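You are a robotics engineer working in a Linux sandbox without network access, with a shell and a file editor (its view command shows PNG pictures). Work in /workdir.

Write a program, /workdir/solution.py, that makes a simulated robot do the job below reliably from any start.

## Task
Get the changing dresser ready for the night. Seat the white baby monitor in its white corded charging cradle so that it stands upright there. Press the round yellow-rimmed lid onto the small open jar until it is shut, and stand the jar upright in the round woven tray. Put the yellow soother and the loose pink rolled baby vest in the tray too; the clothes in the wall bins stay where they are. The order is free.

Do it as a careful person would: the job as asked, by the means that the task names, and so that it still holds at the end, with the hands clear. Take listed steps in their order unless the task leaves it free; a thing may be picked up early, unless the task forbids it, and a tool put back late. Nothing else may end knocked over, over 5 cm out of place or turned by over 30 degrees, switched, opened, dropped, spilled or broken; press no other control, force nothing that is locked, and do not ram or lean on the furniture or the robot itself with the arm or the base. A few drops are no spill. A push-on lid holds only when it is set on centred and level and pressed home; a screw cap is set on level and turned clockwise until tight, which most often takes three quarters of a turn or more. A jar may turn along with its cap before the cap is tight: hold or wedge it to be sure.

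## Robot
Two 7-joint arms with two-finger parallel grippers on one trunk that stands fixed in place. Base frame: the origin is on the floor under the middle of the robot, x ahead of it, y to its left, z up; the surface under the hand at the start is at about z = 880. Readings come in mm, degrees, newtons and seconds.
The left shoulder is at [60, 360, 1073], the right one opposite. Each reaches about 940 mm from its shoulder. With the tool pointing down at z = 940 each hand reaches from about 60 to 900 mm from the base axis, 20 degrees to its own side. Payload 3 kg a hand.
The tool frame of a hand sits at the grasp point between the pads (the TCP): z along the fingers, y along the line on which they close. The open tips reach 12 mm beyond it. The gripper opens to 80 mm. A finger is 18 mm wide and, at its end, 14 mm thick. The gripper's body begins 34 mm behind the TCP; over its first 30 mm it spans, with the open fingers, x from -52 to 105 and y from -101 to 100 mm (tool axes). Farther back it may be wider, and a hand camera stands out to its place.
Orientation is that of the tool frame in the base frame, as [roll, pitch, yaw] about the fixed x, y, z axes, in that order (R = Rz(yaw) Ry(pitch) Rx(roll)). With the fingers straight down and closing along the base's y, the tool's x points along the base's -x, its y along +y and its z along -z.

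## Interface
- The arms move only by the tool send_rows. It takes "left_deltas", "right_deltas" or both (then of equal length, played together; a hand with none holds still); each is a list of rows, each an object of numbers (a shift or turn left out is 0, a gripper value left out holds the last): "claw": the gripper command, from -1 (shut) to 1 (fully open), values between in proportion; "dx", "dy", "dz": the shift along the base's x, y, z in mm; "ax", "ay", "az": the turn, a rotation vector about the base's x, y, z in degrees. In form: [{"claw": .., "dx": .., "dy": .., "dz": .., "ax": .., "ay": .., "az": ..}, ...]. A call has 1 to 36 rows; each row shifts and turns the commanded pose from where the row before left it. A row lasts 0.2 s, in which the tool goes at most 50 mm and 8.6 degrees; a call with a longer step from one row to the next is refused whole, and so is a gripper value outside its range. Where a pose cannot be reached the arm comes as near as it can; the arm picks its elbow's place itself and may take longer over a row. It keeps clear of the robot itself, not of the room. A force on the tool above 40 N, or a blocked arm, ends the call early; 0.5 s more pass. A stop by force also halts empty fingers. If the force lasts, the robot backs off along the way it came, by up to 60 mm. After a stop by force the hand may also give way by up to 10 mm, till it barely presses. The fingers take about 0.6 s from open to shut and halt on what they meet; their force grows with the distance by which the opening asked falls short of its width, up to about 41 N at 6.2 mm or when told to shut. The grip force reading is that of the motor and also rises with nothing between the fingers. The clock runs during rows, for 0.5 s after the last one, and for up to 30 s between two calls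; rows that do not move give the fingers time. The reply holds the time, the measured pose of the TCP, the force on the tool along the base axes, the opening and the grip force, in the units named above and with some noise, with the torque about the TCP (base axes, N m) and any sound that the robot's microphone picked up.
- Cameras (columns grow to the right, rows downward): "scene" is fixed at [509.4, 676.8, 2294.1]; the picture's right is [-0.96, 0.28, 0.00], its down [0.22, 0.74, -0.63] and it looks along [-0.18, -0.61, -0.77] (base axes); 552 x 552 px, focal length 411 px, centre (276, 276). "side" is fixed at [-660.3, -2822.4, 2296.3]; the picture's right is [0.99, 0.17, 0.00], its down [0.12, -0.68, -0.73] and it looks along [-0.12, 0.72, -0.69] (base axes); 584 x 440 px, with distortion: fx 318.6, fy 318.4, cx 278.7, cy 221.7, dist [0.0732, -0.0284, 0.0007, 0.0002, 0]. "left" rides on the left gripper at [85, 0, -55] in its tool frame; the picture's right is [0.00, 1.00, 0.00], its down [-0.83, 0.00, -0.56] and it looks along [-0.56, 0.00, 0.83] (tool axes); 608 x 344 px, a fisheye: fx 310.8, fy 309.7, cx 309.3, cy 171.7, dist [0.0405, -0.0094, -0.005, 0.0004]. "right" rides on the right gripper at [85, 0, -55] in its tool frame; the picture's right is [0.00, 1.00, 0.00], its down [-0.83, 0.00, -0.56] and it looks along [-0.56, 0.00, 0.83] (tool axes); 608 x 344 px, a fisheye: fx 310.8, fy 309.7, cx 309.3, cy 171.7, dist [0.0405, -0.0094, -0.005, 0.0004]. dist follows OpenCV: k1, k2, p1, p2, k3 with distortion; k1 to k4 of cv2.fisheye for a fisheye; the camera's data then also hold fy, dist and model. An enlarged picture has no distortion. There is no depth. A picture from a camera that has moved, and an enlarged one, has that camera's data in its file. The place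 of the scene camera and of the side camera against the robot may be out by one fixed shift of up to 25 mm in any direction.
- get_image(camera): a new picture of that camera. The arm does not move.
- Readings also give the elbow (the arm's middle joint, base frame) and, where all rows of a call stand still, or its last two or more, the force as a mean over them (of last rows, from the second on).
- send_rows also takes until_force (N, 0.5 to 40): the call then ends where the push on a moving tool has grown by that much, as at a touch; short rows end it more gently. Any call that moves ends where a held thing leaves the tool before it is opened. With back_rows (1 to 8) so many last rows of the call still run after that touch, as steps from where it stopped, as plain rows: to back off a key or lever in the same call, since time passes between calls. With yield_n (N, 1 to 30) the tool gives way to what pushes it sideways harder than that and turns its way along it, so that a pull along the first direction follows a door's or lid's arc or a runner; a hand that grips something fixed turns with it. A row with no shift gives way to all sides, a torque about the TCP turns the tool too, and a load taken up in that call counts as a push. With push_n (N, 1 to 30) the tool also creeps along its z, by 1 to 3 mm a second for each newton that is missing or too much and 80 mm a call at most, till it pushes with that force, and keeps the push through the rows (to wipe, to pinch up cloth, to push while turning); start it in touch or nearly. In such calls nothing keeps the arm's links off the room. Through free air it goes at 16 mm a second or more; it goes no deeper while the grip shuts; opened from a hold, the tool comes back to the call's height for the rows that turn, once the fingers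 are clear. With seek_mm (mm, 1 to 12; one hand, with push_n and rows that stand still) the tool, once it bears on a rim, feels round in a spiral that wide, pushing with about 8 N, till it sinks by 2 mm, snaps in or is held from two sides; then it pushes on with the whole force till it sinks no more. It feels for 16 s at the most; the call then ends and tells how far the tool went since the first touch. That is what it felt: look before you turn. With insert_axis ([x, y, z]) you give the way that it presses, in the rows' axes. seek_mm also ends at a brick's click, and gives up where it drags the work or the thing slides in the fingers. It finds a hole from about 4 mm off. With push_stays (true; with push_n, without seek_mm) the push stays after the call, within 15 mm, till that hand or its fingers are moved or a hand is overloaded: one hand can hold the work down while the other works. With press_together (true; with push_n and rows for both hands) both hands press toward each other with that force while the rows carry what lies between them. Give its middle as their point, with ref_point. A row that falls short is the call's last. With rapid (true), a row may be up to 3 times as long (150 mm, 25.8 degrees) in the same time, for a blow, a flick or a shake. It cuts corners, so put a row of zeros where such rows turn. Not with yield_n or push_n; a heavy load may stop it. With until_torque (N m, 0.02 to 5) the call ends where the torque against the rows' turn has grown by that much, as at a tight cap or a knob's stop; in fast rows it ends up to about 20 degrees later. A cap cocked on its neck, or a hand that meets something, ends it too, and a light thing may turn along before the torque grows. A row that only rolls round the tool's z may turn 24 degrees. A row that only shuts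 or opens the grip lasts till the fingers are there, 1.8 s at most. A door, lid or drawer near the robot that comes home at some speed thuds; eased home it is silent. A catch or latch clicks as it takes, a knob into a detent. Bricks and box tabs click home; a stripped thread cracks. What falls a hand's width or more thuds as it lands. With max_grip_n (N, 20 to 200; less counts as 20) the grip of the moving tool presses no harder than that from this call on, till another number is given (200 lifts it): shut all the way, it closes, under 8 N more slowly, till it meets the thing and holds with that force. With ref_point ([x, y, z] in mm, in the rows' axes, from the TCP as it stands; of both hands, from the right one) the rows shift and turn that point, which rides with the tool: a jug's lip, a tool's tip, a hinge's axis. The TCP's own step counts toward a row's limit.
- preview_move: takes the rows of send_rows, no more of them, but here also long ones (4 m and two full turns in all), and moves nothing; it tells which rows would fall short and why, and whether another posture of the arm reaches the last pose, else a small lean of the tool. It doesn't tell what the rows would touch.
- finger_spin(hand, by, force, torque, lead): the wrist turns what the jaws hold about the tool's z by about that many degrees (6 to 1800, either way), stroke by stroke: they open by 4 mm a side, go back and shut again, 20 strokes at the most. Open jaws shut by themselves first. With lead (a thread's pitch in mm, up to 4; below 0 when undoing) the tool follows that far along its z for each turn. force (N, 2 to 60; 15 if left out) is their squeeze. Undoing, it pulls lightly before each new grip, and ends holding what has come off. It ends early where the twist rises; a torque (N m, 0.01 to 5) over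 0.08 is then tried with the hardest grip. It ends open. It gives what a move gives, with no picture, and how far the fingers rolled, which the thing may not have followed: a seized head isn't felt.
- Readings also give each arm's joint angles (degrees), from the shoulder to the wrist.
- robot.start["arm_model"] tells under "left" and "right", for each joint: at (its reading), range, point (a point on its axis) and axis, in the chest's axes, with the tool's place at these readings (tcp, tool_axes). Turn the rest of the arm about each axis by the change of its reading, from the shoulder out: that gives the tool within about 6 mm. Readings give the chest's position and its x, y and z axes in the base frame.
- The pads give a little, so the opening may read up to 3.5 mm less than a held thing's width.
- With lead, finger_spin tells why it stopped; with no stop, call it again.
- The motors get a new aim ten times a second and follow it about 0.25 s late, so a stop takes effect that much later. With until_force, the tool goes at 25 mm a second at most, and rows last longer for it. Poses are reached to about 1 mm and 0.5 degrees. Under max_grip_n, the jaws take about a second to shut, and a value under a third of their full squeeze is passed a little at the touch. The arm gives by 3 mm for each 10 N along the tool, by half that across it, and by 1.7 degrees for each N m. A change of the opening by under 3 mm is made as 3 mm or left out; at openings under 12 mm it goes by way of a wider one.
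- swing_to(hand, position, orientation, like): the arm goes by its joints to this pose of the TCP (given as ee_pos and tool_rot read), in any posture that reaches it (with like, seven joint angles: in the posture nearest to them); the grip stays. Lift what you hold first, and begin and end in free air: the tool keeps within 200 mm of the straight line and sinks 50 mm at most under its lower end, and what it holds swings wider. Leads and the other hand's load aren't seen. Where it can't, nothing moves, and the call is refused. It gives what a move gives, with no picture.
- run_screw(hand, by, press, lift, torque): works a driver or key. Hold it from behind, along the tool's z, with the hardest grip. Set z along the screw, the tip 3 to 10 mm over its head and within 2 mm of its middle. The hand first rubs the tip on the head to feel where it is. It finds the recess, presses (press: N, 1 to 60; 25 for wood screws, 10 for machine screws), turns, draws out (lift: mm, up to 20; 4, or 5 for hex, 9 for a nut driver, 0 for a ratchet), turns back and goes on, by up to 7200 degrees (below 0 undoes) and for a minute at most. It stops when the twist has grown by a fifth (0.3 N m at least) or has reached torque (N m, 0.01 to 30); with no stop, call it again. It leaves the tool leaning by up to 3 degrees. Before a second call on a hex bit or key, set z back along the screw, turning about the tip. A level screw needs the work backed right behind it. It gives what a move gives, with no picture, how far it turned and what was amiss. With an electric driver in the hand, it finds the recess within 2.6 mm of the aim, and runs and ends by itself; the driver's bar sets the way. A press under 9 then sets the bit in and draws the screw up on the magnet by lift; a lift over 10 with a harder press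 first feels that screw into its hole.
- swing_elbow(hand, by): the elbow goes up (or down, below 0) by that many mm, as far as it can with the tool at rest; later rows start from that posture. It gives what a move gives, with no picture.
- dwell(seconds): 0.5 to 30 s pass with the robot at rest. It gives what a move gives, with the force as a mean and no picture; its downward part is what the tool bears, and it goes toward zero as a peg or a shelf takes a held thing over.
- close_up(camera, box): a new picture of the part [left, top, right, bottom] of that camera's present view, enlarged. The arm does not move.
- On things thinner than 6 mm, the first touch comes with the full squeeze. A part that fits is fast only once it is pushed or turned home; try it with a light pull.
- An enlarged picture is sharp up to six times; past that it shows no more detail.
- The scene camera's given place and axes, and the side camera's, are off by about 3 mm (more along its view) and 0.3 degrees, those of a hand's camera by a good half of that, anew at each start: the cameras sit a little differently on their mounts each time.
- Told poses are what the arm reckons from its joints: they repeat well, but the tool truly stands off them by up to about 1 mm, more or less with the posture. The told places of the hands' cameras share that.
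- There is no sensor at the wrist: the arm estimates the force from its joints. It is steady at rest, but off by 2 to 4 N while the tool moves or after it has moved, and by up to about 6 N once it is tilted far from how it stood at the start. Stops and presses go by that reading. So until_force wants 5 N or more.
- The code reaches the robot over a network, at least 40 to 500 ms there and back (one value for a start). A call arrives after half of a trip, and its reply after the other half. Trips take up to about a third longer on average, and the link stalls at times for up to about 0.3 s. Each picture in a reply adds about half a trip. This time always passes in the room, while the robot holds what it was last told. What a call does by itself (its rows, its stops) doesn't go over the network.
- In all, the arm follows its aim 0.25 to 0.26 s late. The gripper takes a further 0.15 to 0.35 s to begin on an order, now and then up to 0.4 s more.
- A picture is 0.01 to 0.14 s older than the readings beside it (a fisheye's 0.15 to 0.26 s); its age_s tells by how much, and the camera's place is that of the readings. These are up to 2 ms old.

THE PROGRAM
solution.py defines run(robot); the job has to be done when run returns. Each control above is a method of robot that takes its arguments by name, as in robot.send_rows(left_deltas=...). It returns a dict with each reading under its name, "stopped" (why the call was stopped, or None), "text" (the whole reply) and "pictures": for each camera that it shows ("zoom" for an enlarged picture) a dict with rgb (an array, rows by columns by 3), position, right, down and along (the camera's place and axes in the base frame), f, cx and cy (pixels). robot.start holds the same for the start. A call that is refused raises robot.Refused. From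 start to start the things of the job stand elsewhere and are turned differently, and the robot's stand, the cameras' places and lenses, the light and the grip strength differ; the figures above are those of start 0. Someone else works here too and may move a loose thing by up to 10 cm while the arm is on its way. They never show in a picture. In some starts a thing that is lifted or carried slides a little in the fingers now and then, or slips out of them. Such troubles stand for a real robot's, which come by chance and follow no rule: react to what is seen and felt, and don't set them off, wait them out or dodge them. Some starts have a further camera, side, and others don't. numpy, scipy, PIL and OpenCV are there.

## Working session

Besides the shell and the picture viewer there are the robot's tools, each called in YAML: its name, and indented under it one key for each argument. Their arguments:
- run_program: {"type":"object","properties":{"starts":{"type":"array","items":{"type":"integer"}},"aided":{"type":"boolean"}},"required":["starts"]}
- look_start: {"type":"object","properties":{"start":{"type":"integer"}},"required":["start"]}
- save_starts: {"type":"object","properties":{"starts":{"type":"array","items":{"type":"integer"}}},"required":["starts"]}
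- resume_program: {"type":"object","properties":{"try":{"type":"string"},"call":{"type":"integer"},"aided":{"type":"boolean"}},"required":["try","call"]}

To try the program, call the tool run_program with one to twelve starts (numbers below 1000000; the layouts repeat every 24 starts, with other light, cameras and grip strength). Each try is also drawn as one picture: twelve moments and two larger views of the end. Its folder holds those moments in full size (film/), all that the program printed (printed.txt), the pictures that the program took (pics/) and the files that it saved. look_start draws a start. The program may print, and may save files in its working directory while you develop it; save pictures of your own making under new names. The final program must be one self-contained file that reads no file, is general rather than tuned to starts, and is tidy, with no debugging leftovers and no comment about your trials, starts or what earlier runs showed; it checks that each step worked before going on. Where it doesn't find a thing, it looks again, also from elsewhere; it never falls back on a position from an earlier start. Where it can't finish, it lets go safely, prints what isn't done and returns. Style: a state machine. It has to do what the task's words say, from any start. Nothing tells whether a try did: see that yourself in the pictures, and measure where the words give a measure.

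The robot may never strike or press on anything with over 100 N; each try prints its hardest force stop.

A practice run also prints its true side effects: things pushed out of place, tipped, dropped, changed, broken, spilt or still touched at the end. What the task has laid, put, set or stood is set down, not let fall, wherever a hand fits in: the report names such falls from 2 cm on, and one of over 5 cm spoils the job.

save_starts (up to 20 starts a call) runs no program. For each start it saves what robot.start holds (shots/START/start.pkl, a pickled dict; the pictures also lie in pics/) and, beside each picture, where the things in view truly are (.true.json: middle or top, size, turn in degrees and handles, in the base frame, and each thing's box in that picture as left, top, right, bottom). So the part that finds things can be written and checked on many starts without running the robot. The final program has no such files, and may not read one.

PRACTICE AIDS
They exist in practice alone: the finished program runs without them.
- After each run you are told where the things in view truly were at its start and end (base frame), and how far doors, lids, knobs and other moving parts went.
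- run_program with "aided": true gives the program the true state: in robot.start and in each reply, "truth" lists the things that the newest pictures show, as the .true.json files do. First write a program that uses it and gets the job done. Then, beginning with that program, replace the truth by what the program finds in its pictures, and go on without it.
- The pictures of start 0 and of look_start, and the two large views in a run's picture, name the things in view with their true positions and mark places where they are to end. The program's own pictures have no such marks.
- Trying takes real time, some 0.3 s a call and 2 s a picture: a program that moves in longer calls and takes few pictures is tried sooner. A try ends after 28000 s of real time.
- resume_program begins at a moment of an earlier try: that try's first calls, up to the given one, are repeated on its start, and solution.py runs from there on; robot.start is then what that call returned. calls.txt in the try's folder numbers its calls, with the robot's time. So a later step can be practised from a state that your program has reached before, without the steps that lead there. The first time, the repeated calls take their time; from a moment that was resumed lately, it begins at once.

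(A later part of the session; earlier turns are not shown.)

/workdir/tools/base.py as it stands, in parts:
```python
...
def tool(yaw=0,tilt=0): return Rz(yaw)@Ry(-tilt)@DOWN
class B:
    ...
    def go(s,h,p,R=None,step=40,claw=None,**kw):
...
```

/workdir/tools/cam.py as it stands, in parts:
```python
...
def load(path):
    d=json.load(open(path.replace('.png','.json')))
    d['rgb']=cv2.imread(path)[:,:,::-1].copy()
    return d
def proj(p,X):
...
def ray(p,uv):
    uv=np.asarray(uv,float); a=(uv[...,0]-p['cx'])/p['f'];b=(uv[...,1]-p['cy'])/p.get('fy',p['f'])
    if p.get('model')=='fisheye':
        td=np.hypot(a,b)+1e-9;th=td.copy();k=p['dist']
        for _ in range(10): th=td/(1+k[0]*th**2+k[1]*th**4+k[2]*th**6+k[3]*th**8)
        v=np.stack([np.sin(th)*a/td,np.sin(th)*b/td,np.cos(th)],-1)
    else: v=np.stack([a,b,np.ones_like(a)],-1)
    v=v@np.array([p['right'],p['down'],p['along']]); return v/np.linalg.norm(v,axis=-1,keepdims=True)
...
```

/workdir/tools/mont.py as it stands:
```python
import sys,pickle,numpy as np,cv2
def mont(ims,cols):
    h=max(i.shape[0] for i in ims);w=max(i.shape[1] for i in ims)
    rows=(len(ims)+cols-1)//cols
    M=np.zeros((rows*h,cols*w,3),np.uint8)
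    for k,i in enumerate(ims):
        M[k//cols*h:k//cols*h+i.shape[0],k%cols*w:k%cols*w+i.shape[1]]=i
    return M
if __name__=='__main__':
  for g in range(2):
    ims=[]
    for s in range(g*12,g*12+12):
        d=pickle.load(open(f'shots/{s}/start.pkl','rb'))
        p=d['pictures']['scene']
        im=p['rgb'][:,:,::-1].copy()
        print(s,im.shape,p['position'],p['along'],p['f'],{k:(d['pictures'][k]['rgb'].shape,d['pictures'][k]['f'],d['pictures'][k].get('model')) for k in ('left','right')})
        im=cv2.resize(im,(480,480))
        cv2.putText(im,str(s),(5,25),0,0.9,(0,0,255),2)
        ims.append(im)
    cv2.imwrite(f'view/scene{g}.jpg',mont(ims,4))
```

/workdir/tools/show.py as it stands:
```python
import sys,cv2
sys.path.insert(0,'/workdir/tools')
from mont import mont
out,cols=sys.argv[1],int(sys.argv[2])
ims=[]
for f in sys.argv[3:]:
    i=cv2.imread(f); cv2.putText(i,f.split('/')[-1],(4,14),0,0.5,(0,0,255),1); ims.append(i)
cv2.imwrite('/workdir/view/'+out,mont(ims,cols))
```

View /workdir/view/a.jpg

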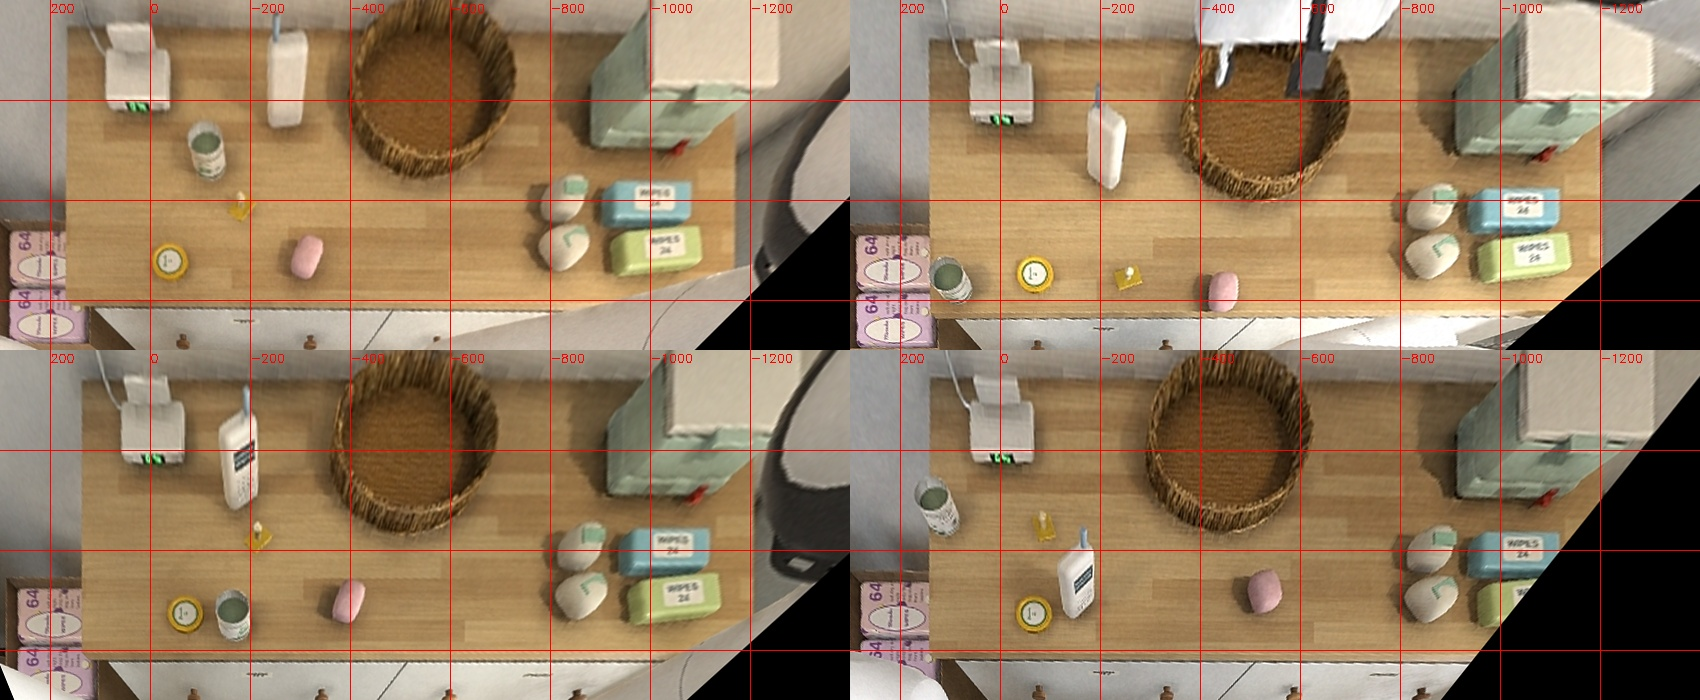

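```bash
cd /workdir; cat >> tools/base.py <<'E'
    def still(s,h,n=2,claw=None,**kw):
        row={'dx':0}
        if claw is not None: row['claw']=claw
        s.last=s.r.send_rows(**{h+'_deltas':[row]*n},**kw); s.say(h,'still')
        return s.last
    def say(s,h,w):
        print(w,h,s.last[h+'_ee_pos'],s.last[h+'_tool_rot'],s.last['stopped'],'F',s.last[h+'_force'],'w',s.last[h+'_gripper_width'],s.last[h+'_finger_force'],'t',s.last['t'],[k for k in s.last if not k.startswith(('left','right','chest')) and k not in('t','text','stopped','truth','pictures')])
    def exact(s,h,p,R=None,**kw):
        s.go(h,p,R,**kw); s.still(h); s.go(h,p,R)
    def pic(s,h,*names):
        r=s.r.get_image(camera=h)
        for t in r.get('truth',[]):
            if t['name'] in names and t['centre'][2]<1130: print('   truth',t)
        return r
E
cat tools/base.py > solution.py; cat >> solution.py <<'E'
def run(robot):
    b=B(robot)
    T={t['name']:t for t in robot.start['truth'] if t.get('centre',[0,0,0])[2]<1100}
    L='left'; Rr='right'
    b.go(L,[430,150,1100],tool(0,0),step=49); b.still(L); b.still(L,4)
    # gripper shape seen from the other hand
    b.go(Rr,[430,-130,1130],tool(90,50)); b.pic(Rr); robot.close_up(camera=Rr,box=[150,20,470,340])
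    b.go(L,[430,150,1100],tool(90,0)); b.pic(Rr); robot.close_up(camera=Rr,box=[150,20,470,340])
    b.go(Rr,[400,-300,1130],tool(0,0))
    # lid
    lid=np.array([496,157,0]); jar=np.array([522,295,0])
    b.exact(L,lid+[0,0,1020],tool(0,0)); b.pic(L)
    b.exact(L,lid+[0,0,950],tool(0,0)); b.pic(L)
    b.exact(L,lid+[0,0,900],tool(0,0),step=10); b.go(L,lid+[0,0,885],step=2,until_force=6); b.still(L,3); b.pic(L)
    b.go(L,lid+[0,0,893.5]); b.still(L,1,claw=-1,max_grip_n=25); b.still(L); b.pic(L,'lid')
    b.go(L,lid+[0,0,960],step=15); b.pic(L,'lid')
    b.go(L,jar+[70,0,960],step=25); b.pic(L,'lid')
    b.exact(L,jar+[0,0,955],tool(0,0),step=25); b.pic(L,'lid')
    b.go(L,jar+[0,0,925],step=2,until_force=6); b.still(L,3); b.pic(L,'lid','clay mask jar')
    b.go(L,jar+[0,0,920],step=1,until_force=30); b.still(L,3); b.pic(L,'lid','clay mask jar')
    b.still(L,1,claw=1); b.go(L,jar+[0,0,980],step=15); b.pic(L,'lid','clay mask jar')
    b.still(L,1,claw=-1); b.go(L,jar+[0,0,950],step=10); b.go(L,jar+[0,0,925],step=1,until_force=32); b.still(L,3)
    b.go(L,jar+[0,0,980],step=15); b.still(L,1,claw=1); b.pic(L,'lid','clay mask jar')
    b.go(L,jar+[0,0,904],step=8,until_force=10); b.pic(L); b.still(L,1,claw=-1,max_grip_n=25); b.still(L)
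    b.go(L,jar+[0,0,940],step=10); b.pic(L,'lid','clay mask jar')
    b.go(L,jar+[0,0,895],step=3,until_force=6);b.still(L,1,claw=1); b.go(L,jar+[0,0,1060],step=25)
    # monitor, from its back
    R=tool(-25,45); g=np.array([680,60,977]); z=R[:,2]
    b.go(L,g-z*100+[0,0,20],R); b.exact(L,g-z*70,R); b.pic(L)
    b.go(L,g,step=8,until_force=6); b.pic(L,'baby monitor'); b.still(L,1,claw=-1,max_grip_n=30); b.still(L); b.pic(L,'baby monitor')
    b.go(L,g+[0,0,45],step=10); b.pic(L,'baby monitor')
    R=tool(-3.4,45); q=np.array([845,197,1005]); z=R[:,2]
    b.go(L,q+[-90,0,17],R,step=25); b.pic(L,'baby monitor'); b.exact(L,q+[0,0,17],R,step=15); b.pic(L,'baby monitor')
    b.go(L,q+[0,0,-8],step=2,until_force=6); b.still(L,3); b.pic(L,'baby monitor'); b.still(L,1,claw=1); b.go(L,q-z*90,step=15); b.pic(L,'baby monitor')
    b.go(L,[600,200,1100],tool(0,15)); b.pic(L,'baby monitor')
    b.go(L,[350,450,1150],tool(0,0))
    # soother
    s=np.array([445,-174,0])
    b.exact(Rr,s+[0,0,970],tool(90,0),claw=0.2); b.pic(Rr); b.go(Rr,s+[0,0,900],step=8,until_force=6); b.pic(Rr); b.still(Rr,1,claw=-1,max_grip_n=20); b.still(Rr)
    b.go(Rr,s+[0,0,965],step=15); b.pic(Rr,'soother')
    b.go(Rr,[630,-190,965],tool(0,0),step=25); b.pic(Rr,'soother'); b.go(Rr,[630,-190,920],step=10); b.go(Rr,[630,-190,895],step=2,until_force=6); b.still(Rr,3); b.still(Rr,1,claw=0.2); b.go(Rr,[630,-190,1000],step=20); b.pic(Rr,'soother')
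    v=np.array([450,-261,0])
    b.exact(Rr,v+[0,0,985],tool(-4,0),claw=1); b.pic(Rr); b.go(Rr,v+[0,0,904],step=8,until_force=6); b.pic(Rr); b.still(Rr,1,claw=-1,max_grip_n=20); b.still(Rr)
    b.go(Rr,v+[0,0,970],step=15); b.pic(Rr,'rolled baby vest')
    b.go(Rr,[630,-310,970],tool(0,0),step=25); b.pic(Rr); b.go(Rr,[630,-310,925],step=10); b.go(Rr,[630,-310,900],step=2,until_force=6); b.still(Rr,3); b.still(Rr,1,claw=1); b.go(Rr,[630,-310,1000],step=20); b.pic(Rr,'rolled baby vest')
    b.go(Rr,[560,-250,1120]); b.pic(Rr,'rolled baby vest','soother')
E
```

```text
(no output)
```

run_program:
  starts: [0]
  aided: true

```text
start 0: the program ran to its end; ended at 167 s after 126 calls; force stops 0; side effects: none; picture: runs/004_start0/film.png
truly, at the start (base frame, mm): baby monitor middle [680.0, 60.0, 951.0], turned 65.0 degrees; monitor cradle seat top [842.0, 197.0, 908.0], turned -93.0 degrees; shaver charger middle [-1646.0, -2200.0, 875.0], turned 87.0 degrees; clay mask jar middle [522.0, 295.0, 905.0], turned 30.0 degrees; seagrass tray middle [676.0, -252.0, 904.0], turned -98.0 degrees; soother middle [445.0, -174.0, 895.0], turned 82.0 degrees; rolled baby vest middle [450.0, -261.0, 902.0], turned 86.0 degrees; lid middle [496.0, 157.0, 885.0], turned -3.0 degrees; week rack wednesday bin middle [866.0, -163.0, 1194.0], turned to -0.0 degrees (shut 0.0, open 48.0); week rack thursday bin middle [858.0, -295.0, 1194.0], turned to -0.0 degrees (shut 0.0, open 48.0); week rack monday bin middle [881.0, 101.0, 1194.0], turned to -0.0 degrees (shut 0.0, open 48.0); week rack tuesday bin middle [874.0, -31.0, 1194.0], turned to -0.0 degrees (shut 0.0, open 48.0); week rack friday bin middle [850.0, -427.0, 1194.0], turned to -0.0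 degrees (shut 0.0, open 48.0); monitor cradle middle [842.0, 197.0, 910.0], turned -93.0 degrees; tissue box middle [850.0, -214.0, 1464.0], turned -93.0 degrees; stacking rings middle [838.0, -414.0, 1447.0], turned -93.0 degrees
truly, at the end (base frame, mm): baby monitor middle [845.0, 198.0, 979.0], turned 87.0 degrees; monitor cradle seat top [842.0, 197.0, 908.0], turned -93.0 degrees; shaver charger middle [-1646.0, -2200.0, 875.0], turned 87.0 degrees; clay mask jar middle [522.0, 295.0, 905.0], turned 31.0 degrees; seagrass tray middle [675.0, -251.0, 904.0], turned -98.0 degrees; soother middle [490.0, -118.0, 895.0], turned 81.0 degrees; rolled baby vest middle [630.0, -310.0, 908.0], turned 90.0 degrees; week rack thursday bin middle [858.0, -295.0, 1194.0], turned to -0.0 degrees (shut 0.0, open 48.0); lid middle [522.0, 295.0, 928.0], turned -3.0 degrees; week rack wednesday bin middle [866.0, -163.0, 1194.0], turned to -0.0 degrees (shut 0.0, open 48.0); rolled baby leggings middle [875.0, -323.0, 1178.0], turned -93.0 degrees; week rack friday bin middle [850.0, -427.0, 1194.0], turned to -0.0 degrees (shut 0.0, open 48.0); week rack tuesday bin middle [874.0, -31.0, 1194.0], turned to -0.0 degrees (shut 0.0, open 48.0); rolled used nappy middle [564.0, -608.0, 905.0], turned -3.0 degrees; rolled used nappy middle [474.0, -603.0, 905.0], turned 27.0 degrees; week rack saturday bin middle [843.0, -558.0, 1194.0], turned to -0.0 degrees (shut 0.0, open 48.0)
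truly, parts that move: week rack wednesday bin turns from 0 (shut) to 48 (open) degrees: -0 at the start, -0 to -0 on the way, -0 at the end; week rack thursday bin turns from 0 (shut) to 48 (open) degrees: -0 at the start, -0 to -0 on the way, -0 at the end; week rack monday bin turns from 0 (shut) to 48 (open) degrees: -0 at the start, -0 to -0 on the way, -0 at the end; week rack tuesday bin turns from 0 (shut) to 48 (open) degrees: -0 at the start, -0 to -0 on the way, -0 at the end; week rack friday bin turns from 0 (shut) to 48 (open) degrees: -0 at the start, -0 to -0 on the way, -0 at the end; changing dresser nappy drawer slides from 0 (shut) to 340 (open) mm: 0 at the start, 0 to 0 on the way, 0 at the end; changing dresser cream drawer slides from 0 (shut) to 340 (open) mm: 0 at the start, 0 to 0 on the way, 0 at the end; week rack saturday bin turns from 0 (shut) to 48 (open) degrees: -0 at the start, -0 to -0 on the way, -0 at the end
 [-1.7, -0.5, 0.4] w 34.6 17.4 J [6.9, 11.0, -1.9, 120.1, 0.2, 49.0, 4.7] [] t 157.0 6.0
go right [ 630 -310  925] -> [629.3, -309.7, 924.5] [-179.8, 0.0, -179.8] None F [0.7, -1.2, 2.0] w 34.6 17.3 J [6.8, 15.1, -1.8, 122.0, 0.4, 43.0, 4.6] [] t 158.8 4.8
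go right [ 630 -310  900] -> [630.4, -309.9, 911.4] [-179.8, 0.0, -179.8] stopped in row 10 (right hand): the force on the tool changed by as much as was asked; the commanded pose now lies on the row's line, as far along as the tool got F [0.5, 0.2, 3.0] w 34.6 16.9 J [6.8, 16.6, -1.8, 122.1, 0.4, 41.3, 4.6] [] t 161.4 7.7
t: 161.4
left_ee_pos: [350.7, 450.5, 1150.4]
left_tool_rot: [179.8, -0.3, -179.8]
left_force: [-0.4, 0.2, -0.2]
left_wrist_torque: [0.14, -0.15, -0.22]
left_gripper_width: 79.9
left_finger_force: 0.1
left_joint angles: [2.4, -48.9, -14.6, 147.6, -11.4, 80.9, -5.1]
left_elbow: [-125.0, 388.9, 1341.0]
right_ee_pos: [630.4, -309.9, 911.4]
right_tool_rot: [-179.8, 0.0, -179.8]
right_force: [0.5, 0.2, 3.0]
right_wrist_torque: [-0.36, 0.16, -0.18]
right_gripper_width: 34.6
right_finger_force: 16.9
right_joint angles: [6.8, 16.6, -1.8, 122.1, 0.4, 41.3, 4.6]
right_elbow: [227.9, -343.2, 1352.0]
right joints allow a turn about the tool's z of: [120.0, -250.0]
chest position: [0.1, -0.0, 1073.0]
chest axes: [[1.0, 0.0, 0.0], [0.0, 1.0, 0.0], [0.0, 0.0, 1.0]]
stopped in row 10 (right hand): the force on the tool changed by as much as was asked; the commanded pose now lies on the row's line, as far along as the tool got
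still right [630.4, -309.9, 911.3] [-179.8, 0.0, -179.8] None F [0.5, 0.4, 3.0] w 34.6 17.2 t 162.6 []
still right [630.4, -309.9, 911.3] [-179.8, 0.0, -179.8] None F [0.5, 0.4, 2.5] w 79.9 0.0 t 164.1 []
go right [ 630 -310 1000] -> [630.0, -310.4, 1000.0] [-179.8, 0.0, -179.8] None F [1.2, -0.4, -0.2] w 79.9 0.1 J [6.8, 8.5, -1.8, 118.7, 0.1, 52.8, 4.8] [] t 165.7 2.7
   truth {'name': 'rolled baby vest', 'centre': [630.0, -310.0, 908.0], 'size': [48.0, 68.0, 45.0], 'yaw': 90.0, 'tilt': 0, 'foot_top_z': [886.0, 931.0]}
go right [ 560 -250 1120] -> [559.5, -249.7, 1118.9] [-179.7, 0.1, -179.8] None F [2.0, 0.2, -0.7] w 79.9 0.1 J [10.4, -8.1, 2.0, 120.8, 0.0, 67.3, 12.3] [] t 167.2 2.4
   truth {'name': 'soother', 'centre': [490.0, -118.0, 895.0], 'size': [50.0, 36.0, 31.0], 'yaw': 81.0, 'tilt': 0, 'foot_top_z': [880.0, 911.0]}
   truth {'name': 'rolled baby vest', 'centre': [630.0, -310.0, 908.0], 'size': [48.0, 68.0, 45.0], 'yaw': 90.0, 'tilt': 0, 'foot_top_z': [886.0, 931.0]}
```

```bash
cd /workdir; grep -E '^(go|still|   truth)' runs/004_start0/printed.txt | sed -E 's/ J \[[^]]*\]//; s/; the commanded pose now lies on the row.s line, as far along as the tool got//; s/the force on the tool changed by as much as was asked/F!/; s/.size.: \[[^]]*\], //; s/, .box.*//' | cut -c1-220 | head -125; ls runs/004_start0/pics/*.png | xargs -n1 basename | tr '\n' ' '
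```

```text
go left [ 430  150 1100] -> [429.7, 149.8, 1100.1] [-180.0, 0.1, -180.0] None F [-0.7, 0.1, -0.5] w 79.9 0.0 [] t 1.4 2.6
still left [430.1, 150.0, 1100.1] [-180.0, 0.0, -180.0] None F [-1.3, -0.3, 0.1] w 79.9 0.1 t 2.4 []
still left [430.1, 150.0, 1100.1] [-180.0, 0.0, -180.0] None F [-1.3, -0.2, 0.1] w 79.9 0.1 t 3.8 []
go right [ 430 -130 1130] -> [430.4, -129.0, 1130.3] [-179.8, 50.2, -89.7] None F [2.2, -1.0, 0.1] w 79.9 0.0 [] t 7.0 5.1
go left [ 430  150 1100] -> [430.1, 150.0, 1100.6] [179.9, 0.0, -90.1] None F [-1.1, 0.6, -0.5] w 79.9 0.0 [] t 10.5 5.3
go right [ 400 -300 1130] -> [400.2, -301.4, 1130.6] [179.8, 0.1, 179.8] None F [0.6, 1.6, 1.3] w 79.9 0.1 [] t 14.1 5.3
go left [ 496  157 1020] -> [496.1, 156.6, 1020.2] [-179.9, -0.1, 179.8] None F [-0.4, -0.3, -0.5] w 79.9 0.0 [] t 17.1 5.1
still left [496.0, 156.7, 1019.9] [180.0, -0.1, -180.0] None F [0.1, 0.2, 0.1] w 79.9 0.0 t 18.1 []
go left [ 496  157 1020] -> [496.0, 156.7, 1019.9] [180.0, -0.1, -180.0] None F [0.0, 0.2, 0.1] w 79.9 0.0 [] t 18.9 1.3
go left [496 157 950] -> [495.5, 157.7, 950.5] [-179.9, 0.1, -180.0] None F [-1.2, 1.0, 0.0] w 79.9 0.1 [] t 20.1 1.7
still left [495.8, 158.0, 950.1] [-179.9, 0.1, -180.0] None F [-0.7, 0.2, -0.4] w 79.9 0.0 t 21.2 []
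go left [496 157 950] -> [496.4, 156.3, 950.3] [-179.9, 0.1, -180.0] None F [-1.1, -0.8, 0.3] w 79.9 0.1 [] t 22.0 1.2
go left [496 157 900] -> [495.2, 157.2, 899.7] [-179.9, 0.1, -180.0] None F [0.3, -0.7, 0.2] w 79.9 0.1 [] t 24.0 3.1
still left [495.3, 157.2, 899.8] [-179.9, 0.1, -180.0] None F [0.3, -0.7, -0.1] w 79.9 0.0 t 25.0 []
go left [496 157 900] -> [496.1, 156.9, 899.6] [179.9, -0.4, 180.0] None F [-0.9, -0.5, 0.4] w 79.9 0.1 [] t 25.8 1.3
go left [496 157 885] -> [496.5, 156.6, 892.3] [-180.0, -0.4, 180.0] stopped in row 7 (left hand): F! F [-1.5, 0.5, 0.0] w 79.9 0.0 [] t 27.9 3.7
still left [496.5, 156.6, 892.3] [-180.0, -0.4, 180.0] None F [-1.2, 0.3, -0.5] w 79.9 0.0 t 29.1 []
go left [496. 157. 894.] -> [495.8, 158.0, 893.4] [-180.0, -0.4, 180.0] None F [-1.0, -0.7, -1.3] w 79.9 0.0 [] t 30.1 1.9
still left [495.8, 157.9, 893.3] [179.9, -0.4, 180.0] None F [-1.0, -0.8, -1.3] w 71.0 24.1 t 31.5 []
still left [495.8, 157.9, 893.3] [179.9, -0.4, 180.0] None F [-1.0, -0.8, -1.3] w 71.0 23.9 t 32.5 []
   truth {'name': 'lid', 'centre': [496.0, 158.0, 885.0], 'yaw': -3.0, 'tilt': 0, 'foot_top_z': [880.0, 890.0]}
go left [496 157 960] -> [495.8, 156.6, 959.4] [-180.0, -0.4, 180.0] None F [0.2, -1.3, -1.0] w 71.0 23.3 [] t 34.3 4.3
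   truth {'name': 'lid', 'centre': [496.0, 157.0, 951.0], 'yaw': -3.0, 'tilt': 0, 'foot_top_z': [946.0, 956.0]}
go left [592 295 960] -> [591.8, 295.9, 960.5] [179.9, 0.0, 180.0] None F [-0.2, -0.4, -1.6] w 71.0 23.6 [] t 36.5 4.9
   truth {'name': 'lid', 'centre': [592.0, 295.0, 952.0], 'yaw': -3.0, 'tilt': 0, 'foot_top_z': [946.0, 957.0]}
go left [522 295 955] -> [521.8, 294.3, 954.5] [179.7, -0.3, -180.0] None F [-1.0, -0.6, -1.0] w 71.0 23.9 [] t 38.1 3.1
still left [521.9, 294.3, 954.6] [179.7, -0.3, -180.0] None F [-0.9, -0.9, -0.5] w 71.0 23.7 t 39.1 []
go left [522 295 955] -> [521.8, 294.2, 955.7] [-179.6, 0.1, 180.0] None F [0.0, -0.1, -1.6] w 71.0 24.1 [] t 40.0 2.2
   truth {'name': 'lid', 'centre': [522.0, 295.0, 947.0], 'yaw': -3.0, 'tilt': 1, 'foot_top_z': [942.0, 952.0]}
go left [522 295 925] -> [521.6, 295.9, 938.0] [-179.7, 0.0, 180.0] stopped in row 11 (left hand): F! F [-0.6, -0.4, 0.5] w 71.0 23.4 [] t 43.0 6.9
still left [521.6, 295.9, 938.0] [-179.7, 0.0, 180.0] None F [-0.7, -0.2, 0.3] w 71.0 23.8 t 44.2 []
   truth {'name': 'clay mask jar', 'centre': [522.0, 296.0, 905.0], 'yaw': 30.0, 'tilt': 0, 'foot_top_z': [880.0, 929.0]}
   truth {'name': 'lid', 'centre': [522.0, 296.0, 930.0], 'yaw': -3.0, 'tilt': 0, 'foot_top_z': [924.0, 935.0]}
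go left [522 295 920] -> [522.3, 295.6, 935.4] [-179.8, 0.7, -179.8] stopped in row 19 (left hand): F! F [-1.6, 0.8, 2.2] w 71.0 23.8 [] t 48.8 11.8
still left [521.5, 295.7, 935.7] [-179.9, 0.2, -179.8] None F [0.1, 0.5, -0.5] w 71.0 23.2 t 50.0 []
   truth {'name': 'clay mask jar', 'centre': [522.0, 296.0, 905.0], 'yaw': 30.0, 'tilt': 0, 'foot_top_z': [880.0, 929.0]}
   truth {'name': 'lid', 'centre': [522.0, 296.0, 928.0], 'yaw': -3.0, 'tilt': 0, 'foot_top_z': [923.0, 933.0]}
still left [521.5, 295.7, 935.8] [-179.9, 0.2, -179.8] None F [-0.9, 0.7, -0.3] w 79.9 0.1 t 51.4 []
go left [522 295 980] -> [522.7, 295.6, 979.1] [-179.9, 0.3, -179.8] None F [-0.8, 0.6, -1.3] w 79.9 0.2 [] t 52.6 2.6
   truth {'name': 'clay mask jar', 'centre': [522.0, 292.0, 905.0], 'yaw': 30.0, 'tilt': 0, 'foot_top_z': [880.0, 929.0]}
   truth {'name': 'lid', 'centre': [522.0, 292.0, 928.0], 'yaw': -4.0, 'tilt': 0, 'foot_top_z': [923.0, 933.0]}
still left [522.6, 295.5, 979.2] [-179.9, 0.2, -179.8] None F [-1.0, 0.7, -1.1] w 0.0 0.0 t 56.4 []
go left [522 295 950] -> [521.2, 294.8, 950.3] [-179.9, 0.2, -179.8] None F [-0.6, -0.6, 1.8] w 0.0 0.1 [] t 57.5 2.5
go left [522 295 925] -> [522.1, 294.6, 945.4] [-179.9, 0.2, -179.8] stopped in row 22 (left hand): F! F [-0.6, 0.6, 1.4] w 0.0 0.0 [] t 62.6 10.9
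still left [522.1, 294.6, 945.4] [-179.9, 0.2, -179.8] None F [0.2, -0.1, 0.8] w 0.0 0.1 t 63.8 []
go left [522 295 980] -> [522.0, 294.8, 978.8] [-179.9, 0.3, -179.8] None F [-0.6, 0.5, -1.6] w 0.0 0.0 [] t 65.0 3.5
still left [521.2, 294.9, 978.6] [-179.9, 0.3, -179.8] None F [0.4, 0.0, -0.8] w 79.9 0.0 t 66.6 []
   truth {'name': 'clay mask jar', 'centre': [522.0, 292.0, 905.0], 'yaw': 30.0, 'tilt': 0, 'foot_top_z': [880.0, 929.0]}
   truth {'name': 'lid', 'centre': [522.0, 292.0, 928.0], 'yaw': -4.0, 'tilt': 0, 'foot_top_z': [923.0, 933.0]}
go left [522 295 904] -> [522.3, 295.2, 904.2] [-179.9, 0.2, -179.8] None F [-1.0, 0.5, 0.1] w 79.9 0.0 [] t 70.4 6.7
still left [522.2, 295.1, 904.3] [-179.9, 0.3, -179.8] None F [-1.5, 0.5, 0.7] w 62.0 24.5 t 72.4 []
still left [522.2, 295.1, 904.3] [-179.9, 0.2, -179.9] None F [-1.4, 0.6, 0.1] w 62.0 24.4 t 73.4 []
go left [522 295 940] -> [522.1, 294.9, 940.0] [-179.9, 0.3, -179.8] None F [0.5, 0.3, -3.1] w 62.0 24.9 [] t 74.8 3.4
   truth {'name': 'clay mask jar', 'centre': [522.0, 295.0, 940.0], 'yaw': 31.0, 'tilt': 0, 'foot_top_z': [916.0, 965.0]}
   truth {'name': 'lid', 'centre': [522.0, 295.0, 964.0], 'yaw': -3.0, 'tilt': 0, 'foot_top_z': [959.0, 969.0]}
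go left [522 295 895] -> [522.3, 295.1, 904.1] [-179.9, 0.3, -179.8] stopped in row 15 (left hand): F! F [-0.7, 0.8, 1.0] w 62.0 23.9 [] t 78.6 8.5
still left [522.4, 295.1, 904.1] [-179.9, 0.3, -179.8] None F [-0.4, 0.3, 0.6] w 79.9 0.1 t 79.8 []
go left [ 522  295 1060] -> [521.4, 294.8, 1060.7] [-179.9, 0.3, -179.9] None F [0.2, -0.3, -0.2] w 79.9 0.1 [] t 81.8 4.5
go left [ 616.   90. 1068.] -> [616.7, 90.8, 1066.9] [179.7, 44.8, 154.7] None F [-0.4, -0.2, -0.5] w 79.9 0.0 [] t 83.9 3.8
go left [ 635.   81. 1026.] -> [634.8, 79.8, 1027.2] [179.7, 45.0, 154.7] None F [-0.8, 0.2, -1.0] w 79.9 0.1 [] t 84.9 2.5
still left [634.9, 80.0, 1027.1] [179.8, 45.0, 154.7] None F [-0.4, -0.1, -1.8] w 79.9 0.0 t 85.9 []
go left [ 635.   81. 1026.] -> [634.8, 80.7, 1025.7] [-179.5, 45.0, 155.2] None F [-0.8, -0.2, -1.7] w 79.9 0.1 [] t 86.7 1.3
go left [680  60 977] -> [679.2, 59.8, 977.6] [-179.5, 45.0, 155.2] None F [-2.4, 0.3, 0.1] w 79.9 0.0 [] t 90.4 5.4
   truth {'name': 'baby monitor', 'centre': [680.0, 60.0, 951.0], 'yaw': 65.0, 'tilt': 0, 'foot_top_z': [880.0, 1022.0]}
still left [679.4, 60.0, 977.5] [-179.6, 45.0, 155.2] None F [-2.2, 0.5, -0.3] w 66.0 24.2 t 92.7 []
still left [679.4, 60.0, 977.5] [-179.6, 45.0, 155.2] None F [-2.2, 0.7, -0.3] w 66.0 24.5 t 93.7 []
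   truth {'name': 'baby monitor', 'centre': [680.0, 60.0, 951.0], 'yaw': 65.0, 'tilt': 0, 'foot_top_z': [880.0, 1022.0]}
go left [ 680   60 1022] -> [680.5, 60.8, 1022.7] [-179.6, 45.0, 155.2] None F [-1.6, 0.6, -1.8] w 66.0 24.4 [] t 95.5 3.9
   truth {'name': 'baby monitor', 'centre': [681.0, 60.0, 996.0], 'yaw': 65.0, 'tilt': 0, 'foot_top_z': [925.0, 1067.0]}
go left [ 755  197 1022] -> [754.5, 197.0, 1020.9] [179.7, 44.9, 176.5] None F [-2.0, -1.0, -2.1] w 66.0 25.3 [] t 97.7 5.3
   truth {'name': 'baby monitor', 'centre': [755.0, 197.0, 995.0], 'yaw': 87.0, 'tilt': 1, 'foot_top_z': [923.0, 1066.0]}
go left [ 845  197 1022] -> [844.6, 196.9, 1023.5] [-179.6, 45.2, 177.0] None F [-1.7, 0.0, -1.4] w 66.0 24.3 [] t 99.9 4.8
still left [844.6, 196.6, 1023.0] [-179.6, 45.1, 177.0] None F [-1.3, -0.6, -2.3] w 66.0 25.0 t 100.9 []
go left [ 845  197 1022] -> [845.1, 197.6, 1021.5] [-179.6, 45.1, 177.0] None F [-2.0, -0.2, -2.1] w 66.0 24.2 [] t 101.7 2.0
   truth {'name': 'baby monitor', 'centre': [846.0, 198.0, 995.0], 'yaw': 87.0, 'tilt': 0, 'foot_top_z': [924.0, 1066.0]}
go left [845 197 997] -> [844.9, 197.1, 1005.4] [-179.6, 45.1, 177.0] stopped in row 13 (left hand): F! F [-1.5, -0.2, -1.6] w 66.0 24.7 [] t 105.1 7.3
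still left [844.9, 197.1, 1005.4] [-179.6, 45.1, 177.0] None F [-1.7, -0.2, -1.4] w 66.0 24.9 t 106.3 []
   truth {'name': 'baby monitor', 'centre': [845.0, 197.0, 979.0], 'yaw': 87.0, 'tilt': 0, 'foot_top_z': [908.0, 1050.0]}
still left [844.9, 197.0, 1005.4] [179.7, 45.2, 176.5] None F [-0.8, -1.3, -2.0] w 79.9 0.0 t 107.7 []
go left [ 781.  201. 1069.] -> [781.3, 200.7, 1067.7] [179.7, 45.2, 176.5] None F [-0.9, 0.1, -0.5] w 79.9 0.0 [] t 109.6 3.1
   truth {'name': 'baby monitor', 'centre': [845.0, 198.0, 979.0], 'yaw': 87.0, 'tilt': 0, 'foot_top_z': [908.0, 1050.0]}
go left [ 600  200 1100] -> [599.4, 200.1, 1100.5] [-179.7, 15.1, 179.7] None F [-0.8, 0.4, -0.3] w 79.9 0.2 [] t 111.4 3.3
   truth {'name': 'baby monitor', 'centre': [845.0, 198.0, 979.0], 'yaw': 87.0, 'tilt': 0, 'foot_top_z': [908.0, 1050.0]}
go left [ 350  450 1150] -> [350.1, 450.4, 1150.2] [180.0, -0.1, -179.8] None F [0.0, -0.7, -0.3] w 79.9 0.1 [] t 114.0 4.1
go right [ 445 -174  970] -> [445.2, -173.5, 969.7] [179.8, -0.1, -89.7] None F [0.1, -0.9, 2.4] w 47.9 0.0 [] t 117.0 5.6
still right [444.8, -173.5, 969.9] [179.8, -0.1, -89.9] None F [0.4, -0.7, 2.1] w 47.9 0.1 t 118.0 []
go right [ 445 -174  970] -> [444.9, -174.0, 969.7] [-179.7, 0.2, -90.0] None F [1.1, 0.5, 1.3] w 47.9 0.0 [] t 118.8 1.6
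go right [ 445 -174  900] -> [444.9, -174.3, 900.9] [-179.8, 0.2, -90.0] None F [0.2, -1.0, 2.3] w 47.9 0.0 [] t 122.4 6.6
still right [444.9, -174.3, 900.9] [-179.8, 0.2, -90.0] None F [0.3, -1.1, 2.4] w 0.7 0.1 t 125.4 []
still right [444.9, -174.3, 900.9] [-179.8, 0.2, -90.0] None F [0.2, -1.1, 2.2] w 0.7 0.0 t 126.4 []
go right [ 445 -174  965] -> [444.5, -173.7, 964.5] [-179.8, 0.2, -90.0] None F [0.5, -0.7, -0.9] w 0.7 0.0 [] t 128.0 3.1
   truth {'name': 'soother', 'centre': [490.0, -118.0, 895.0], 'yaw': 81.0, 'tilt': 0, 'foot_top_z': [880.0, 911.0]}
go right [ 630 -190  965] -> [630.6, -190.2, 965.3] [-179.8, -0.1, 179.8] None F [0.1, -0.8, -0.4] w 0.7 0.0 [] t 131.2 5.3
   truth {'name': 'soother', 'centre': [490.0, -118.0, 895.0], 'yaw': 81.0, 'tilt': 0, 'foot_top_z': [880.0, 911.0]}
go right [ 630 -190  920] -> [629.9, -190.7, 919.1] [-179.8, 0.0, 180.0] None F [1.1, -0.8, 2.4] w 0.7 0.1 [] t 133.0 2.9
go right [ 630 -190  895] -> [630.2, -189.8, 898.4] [-179.9, 0.0, 180.0] stopped in row 13 (right hand): F! F [1.5, 0.3, 2.0] w 0.7 0.1 [] t 136.3 6.9
still right [630.2, -189.8, 898.4] [-179.9, 0.0, 180.0] None F [1.4, 0.3, 2.3] w 0.7 0.1 t 137.6 []
still right [630.3, -189.9, 898.5] [-179.9, 0.0, 180.0] None F [1.5, 0.3, 1.9] w 48.5 0.2 t 139.2 []
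go right [ 630 -190 1000] -> [630.2, -189.6, 998.9] [-179.8, -0.1, 180.0] None F [0.7, -0.2, 0.4] w 48.5 0.1 [] t 141.0 3.6
   truth {'name': 'soother', 'centre': [490.0, -118.0, 895.0], 'yaw': 81.0, 'tilt': 0, 'foot_top_z': [880.0, 911.0]}
go right [ 450 -261  985] -> [450.0, -261.5, 985.7] [179.7, -0.1, 175.9] None F [1.2, 0.3, 0.2] w 79.9 0.1 [] t 142.9 2.9
still right [450.4, -261.1, 985.6] [179.7, -0.2, 175.9] None F [1.0, 0.7, 0.4] w 79.9 0.0 t 143.9 []
go right [ 450 -261  985] -> [450.0, -261.0, 984.3] [179.8, 0.2, 175.9] None F [0.4, 0.9, 1.0] w 79.9 0.2 [] t 144.8 1.3
go right [ 450 -261  904] -> [449.9, -261.0, 904.7] [179.8, 0.2, 175.9] None F [2.3, -1.1, 2.6] w 79.9 0.0 [] t 148.7 6.7
still right [450.0, -260.6, 905.1] [180.0, 0.2, 175.9] None F [1.0, -0.9, 5.1] w 34.6 17.2 t 151.9 []
still right [450.1, -260.5, 905.1] [180.0, 0.2, 175.9] None F [0.8, -1.0, 6.6] w 34.6 17.3 t 153.0 []
go right [ 450 -261  970] -> [449.9, -261.0, 969.4] [179.9, 0.2, 175.9] None F [0.7, -1.0, -1.1] w 34.6 17.5 [] t 154.6 4.1
   truth {'name': 'rolled baby vest', 'centre': [449.0, -261.0, 967.0], 'yaw': 86.0, 'tilt': 0, 'foot_top_z': [944.0, 989.0]}
go right [ 630 -310  970] -> [630.5, -310.2, 970.3] [-179.8, -0.1, -179.8] None F [-1.7, -0.5, 0.4] w 34.6 17.4 [] t 157.0 6.0
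go right [ 630 -310  925] -> [629.3, -309.7, 924.5] [-179.8, 0.0, -179.8] None F [0.7, -1.2, 2.0] w 34.6 17.3 [] t 158.8 4.8
go right [ 630 -310  900] -> [630.4, -309.9, 911.4] [-179.8, 0.0, -179.8] stopped in row 10 (right hand): F! F [0.5, 0.2, 3.0] w 34.6 16.9 [] t 161.4 7.7
still right [630.4, -309.9, 911.3] [-179.8, 0.0, -179.8] None F [0.5, 0.4, 3.0] w 34.6 17.2 t 162.6 []
still right [630.4, -309.9, 911.3] [-179.8, 0.0, -179.8] None F [0.5, 0.4, 2.5] w 79.9 0.0 t 164.1 []
go right [ 630 -310 1000] -> [630.0, -310.4, 1000.0] [-179.8, 0.0, -179.8] None F [1.2, -0.4, -0.2] w 79.9 0.1 [] t 165.7 2.7
   truth {'name': 'rolled baby vest', 'centre': [630.0, -310.0, 908.0], 'yaw': 90.0, 'tilt': 0, 'foot_top_z': [886.0, 931.0]}
go right [ 560 -250 1120] -> [559.5, -249.7, 1118.9] [-179.7, 0.1, -179.8] None F [2.0, 0.2, -0.7] w 79.9 0.1 [] t 167.2 2.4
   truth {'name': 'soother', 'centre': [490.0, -118.0, 895.0], 'yaw': 81.0, 'tilt': 0, 'foot_top_z': [880.0, 911.0]}
   truth {'name': 'rolled baby vest', 'centre': [630.0, -310.0, 908.0], 'yaw': 90.0, 'tilt': 0, 'foot_top_z': [886.0, 931.0]}
000_left.png 000_right.png 000_scene.png 000_side.png 006_right.png 007_zoom.png 009_right.png 010_zoom.png 016_left.png 021_left.png 028_left.png 033_left.png 035_left.png 037_left.png 042_left.png 046_left.png 050_left.png 053_left.png 062_left.png 065_left.png 069_left.png 079_left.png 082_left.png 085_left.png 088_left.png 090_left.png 095_left.png 099_left.png 102_left.png 104_left.png 110_right.png 113_right.png 117_right.png 120_right.png 127_right.png 131_right.png 134_right.png 138_right.png 141_right.png 148_right.png 150_right.png 
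```

```bash
cd /workdir; d=runs/004_start0/pics; python3 tools/show.py a.jpg 2 $d/007_zoom.png $d/010_zoom.png;  python3 tools/show.py b.jpg 3 $d/0{16,21,28,35,37,42,46,50,53,65,69,79,85,88,95,99}_left.png $d/1{02,04}_left.png; python3 tools/show.py c.jpg 3 $d/1{10,13,31,34,38,50}_right.png; grep -n -i -E 'click|sound|thud|hear' runs/004_start0/printed.txt | head; sed -n 88,100p runs/004_start0/calls.txt
```

```text
97:heard: snap
88 114.0 s send_rows
89 117.0 s send_rows
90 118.0 s send_rows
91 118.8 s send_rows
92 118.9 s get_image
93 122.4 s send_rows
94 122.5 s get_image
95 125.4 s send_rows
96 126.4 s send_rows
97 128.0 s send_rows
98 128.1 s get_image
99 131.2 s send_rows
100 131.3 s get_image
```

View /workdir/view/a.jpg

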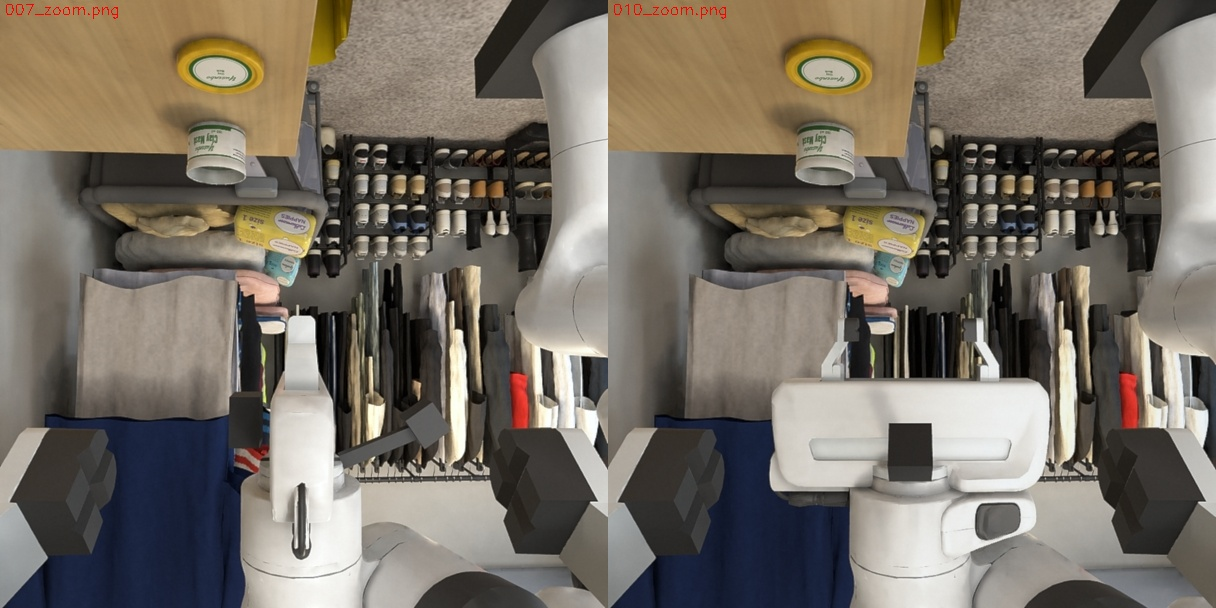

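View /workdir/view/b.jpg

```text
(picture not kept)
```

View /workdir/view/c.jpg

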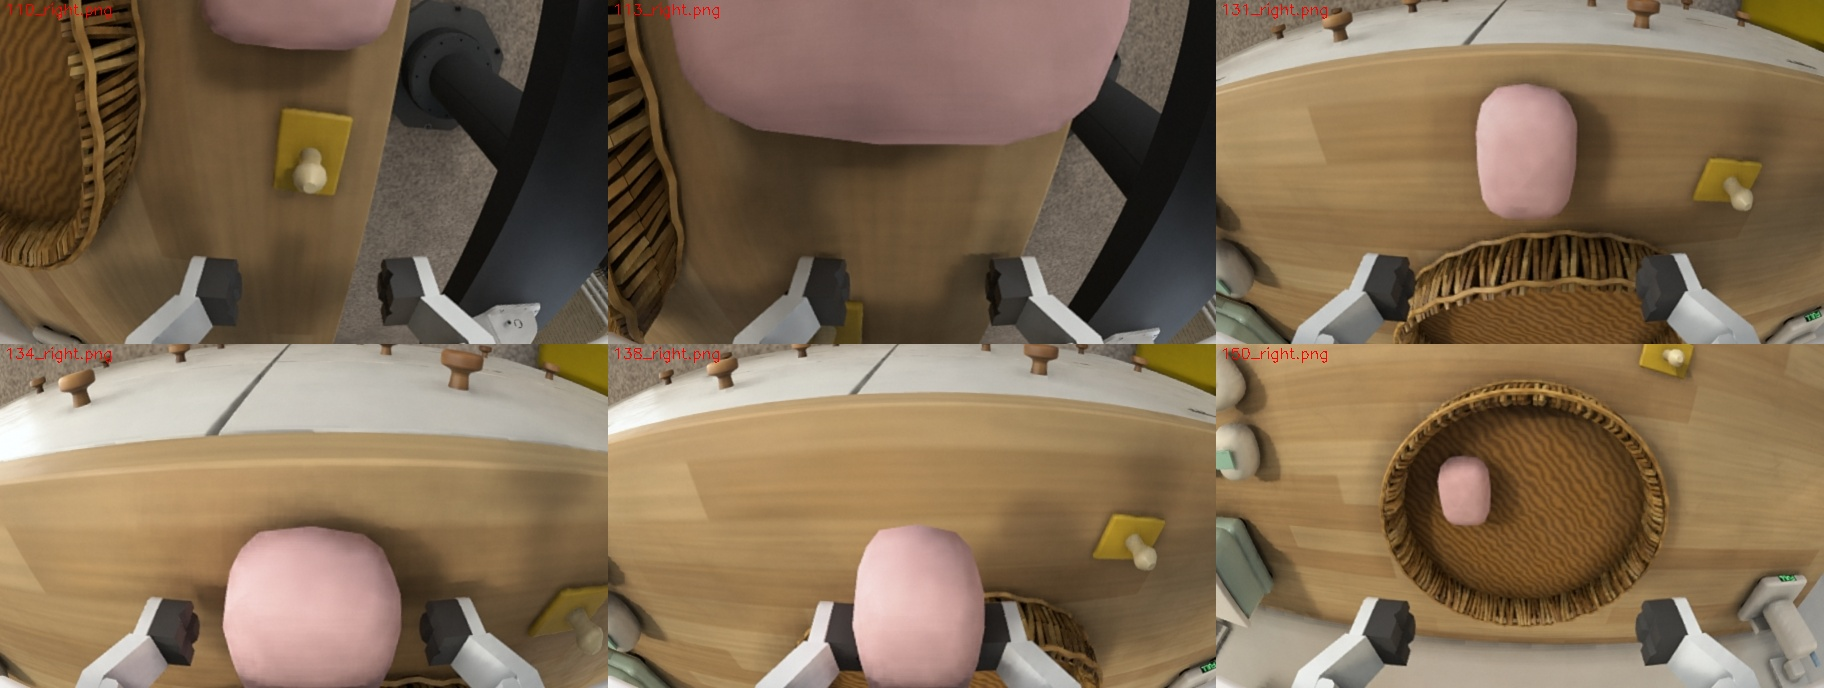

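```bash
cd /workdir; python3 - <<'E'
import sys; sys.path.insert(0,'tools')
from cam import *
from mont import mont
np.set_printoptions(suppress=True,precision=1,linewidth=200)
P=lambda n:load(f'runs/004_start0/pics/{n}.png')
ims=[]
for n in ('007_zoom','010_zoom'):
    p=P(n)
    xs=np.arange(-150,150,.4);zs=np.arange(230,-40,-.4)
    Z,X=np.meshgrid(zs,xs,indexing='ij')
    G=np.stack([430+X,np.full_like(X,150),1100+Z],-1)
    uv=proj(p,G).astype(np.float32); im=cv2.remap(p['rgb'],uv[...,0],uv[...,1],cv2.INTER_CUBIC)[:,:,::-1].copy()
    for x in range(-140,150,20): c=int((x+150)/.4); cv2.line(im,(c,0),(c,700),(0,0,255) if x==0 else (0,160,255)); cv2.putText(im,str(x),(c,12),0,.4,(0,0,255))
    for z in range(-20,230,20): c=int((230-z)/.4); cv2.line(im,(0,c),(750,c),(0,0,255) if z==0 else (0,160,255)); cv2.putText(im,str(z),(0,c),0,.4,(0,0,255))
    ims.append(im)
cv2.imwrite('view/a.png',mont(ims,2))
p=P('007_zoom')
# jacket: where it lies if its far sleeve touches the wall
for uv in ((46,416),(230,420),(78,415),(85,272),(238,280)):
    v=ray(p,np.array(uv,float));c=np.array(p['position']); print(uv,[ (c+v*(y-c[1])/v[1]) for y in (600,800,1000)])
E
sed -n 75,100p runs/004_start0/printed.txt | cut -c1-200
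```

```text
(46, 416) [array([ 854.4,  600. , 1237.7]), array([ 957.1,  800. , 1270.8]), array([1059.7, 1000. , 1303.9])]
(230, 420) [array([ 549.8,  600. , 1244.4]), array([ 578.8,  800. , 1279.1]), array([ 607.7, 1000. , 1313.8])]
(78, 415) [array([ 801.5,  600. , 1236.1]), array([ 891.4,  800. , 1268.8]), array([ 981.3, 1000. , 1301.5])]
(85, 272) [array([800. , 600. , 997.7]), array([889.6, 800. , 972.7]), array([ 979.1, 1000. ,  947.7])]
(238, 280) [array([ 539.4,  600. , 1011.6]), array([565.8, 800. , 990. ]), array([ 592.3, 1000. ,  968.3])]
   truth {'name': 'lid', 'centre': [522.0, 296.0, 930.0], 'size': [72.0, 72.0, 10.0], 'yaw': -3.0, 'tilt': 0, 'foot_top_z': [924.0, 935.0]}
go left [522 295 920] -> [522.3, 295.6, 935.4] [-179.8, 0.7, -179.8] stopped in row 19 (left hand): the force on the tool changed by as much as was asked; the commanded pose now lies on the row's line
t: 48.8
left_ee_pos: [522.3, 295.6, 935.4]
left_tool_rot: [-179.8, 0.7, -179.8]
left_force: [-1.6, 0.8, 2.2]
left_wrist_torque: [0.01, -0.15, -0.08]
left_gripper_width: 71.0
left_finger_force: 23.8
left_joint angles: [0.8, -1.7, 7.1, 143.2, 0.4, 37.7, 7.7]
left_elbow: [133.0, 348.8, 1390.9]
right_ee_pos: [400.1, -301.0, 1130.8]
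right_tool_rot: [179.8, 0.1, -180.0]
right_force: [-0.1, 0.3, 1.8]
right_wrist_torque: [0.07, 0.16, 0.04]
right_gripper_width: 79.9
right_finger_force: 0.1
right_joint angles: [-3.6, -39.7, 11.0, 145.8, 7.5, 73.5, 2.8]
right_elbow: [-78.1, -335.1, 1367.8]
left joints allow a turn about the tool's z of: [210.0, -110.0]
chest position: [-0.0, -0.0, 1073.0]
chest axes: [[1.0, 0.0, 0.0001], [0.0, 1.0, 0.0], [-0.0001, 0.0, 1.0]]
heard: snap
stopped in row 19 (left hand): the force on the tool changed by as much as was asked; the commanded pose now lies on the row's line, as far along as the tool got
still left [521.5, 295.7, 935.7] [-179.9, 0.2, -179.8] None F [0.1, 0.5, -0.5] w 71.0 23.2 t 50.0 []
   truth {'name': 'clay mask jar', 'centre': [522.0, 296.0, 905.0], 'size': [64.0, 64.0, 49.0], 'yaw': 30.0, 'tilt': 0, 'foot_top_z': [880.0, 929.0]}
```

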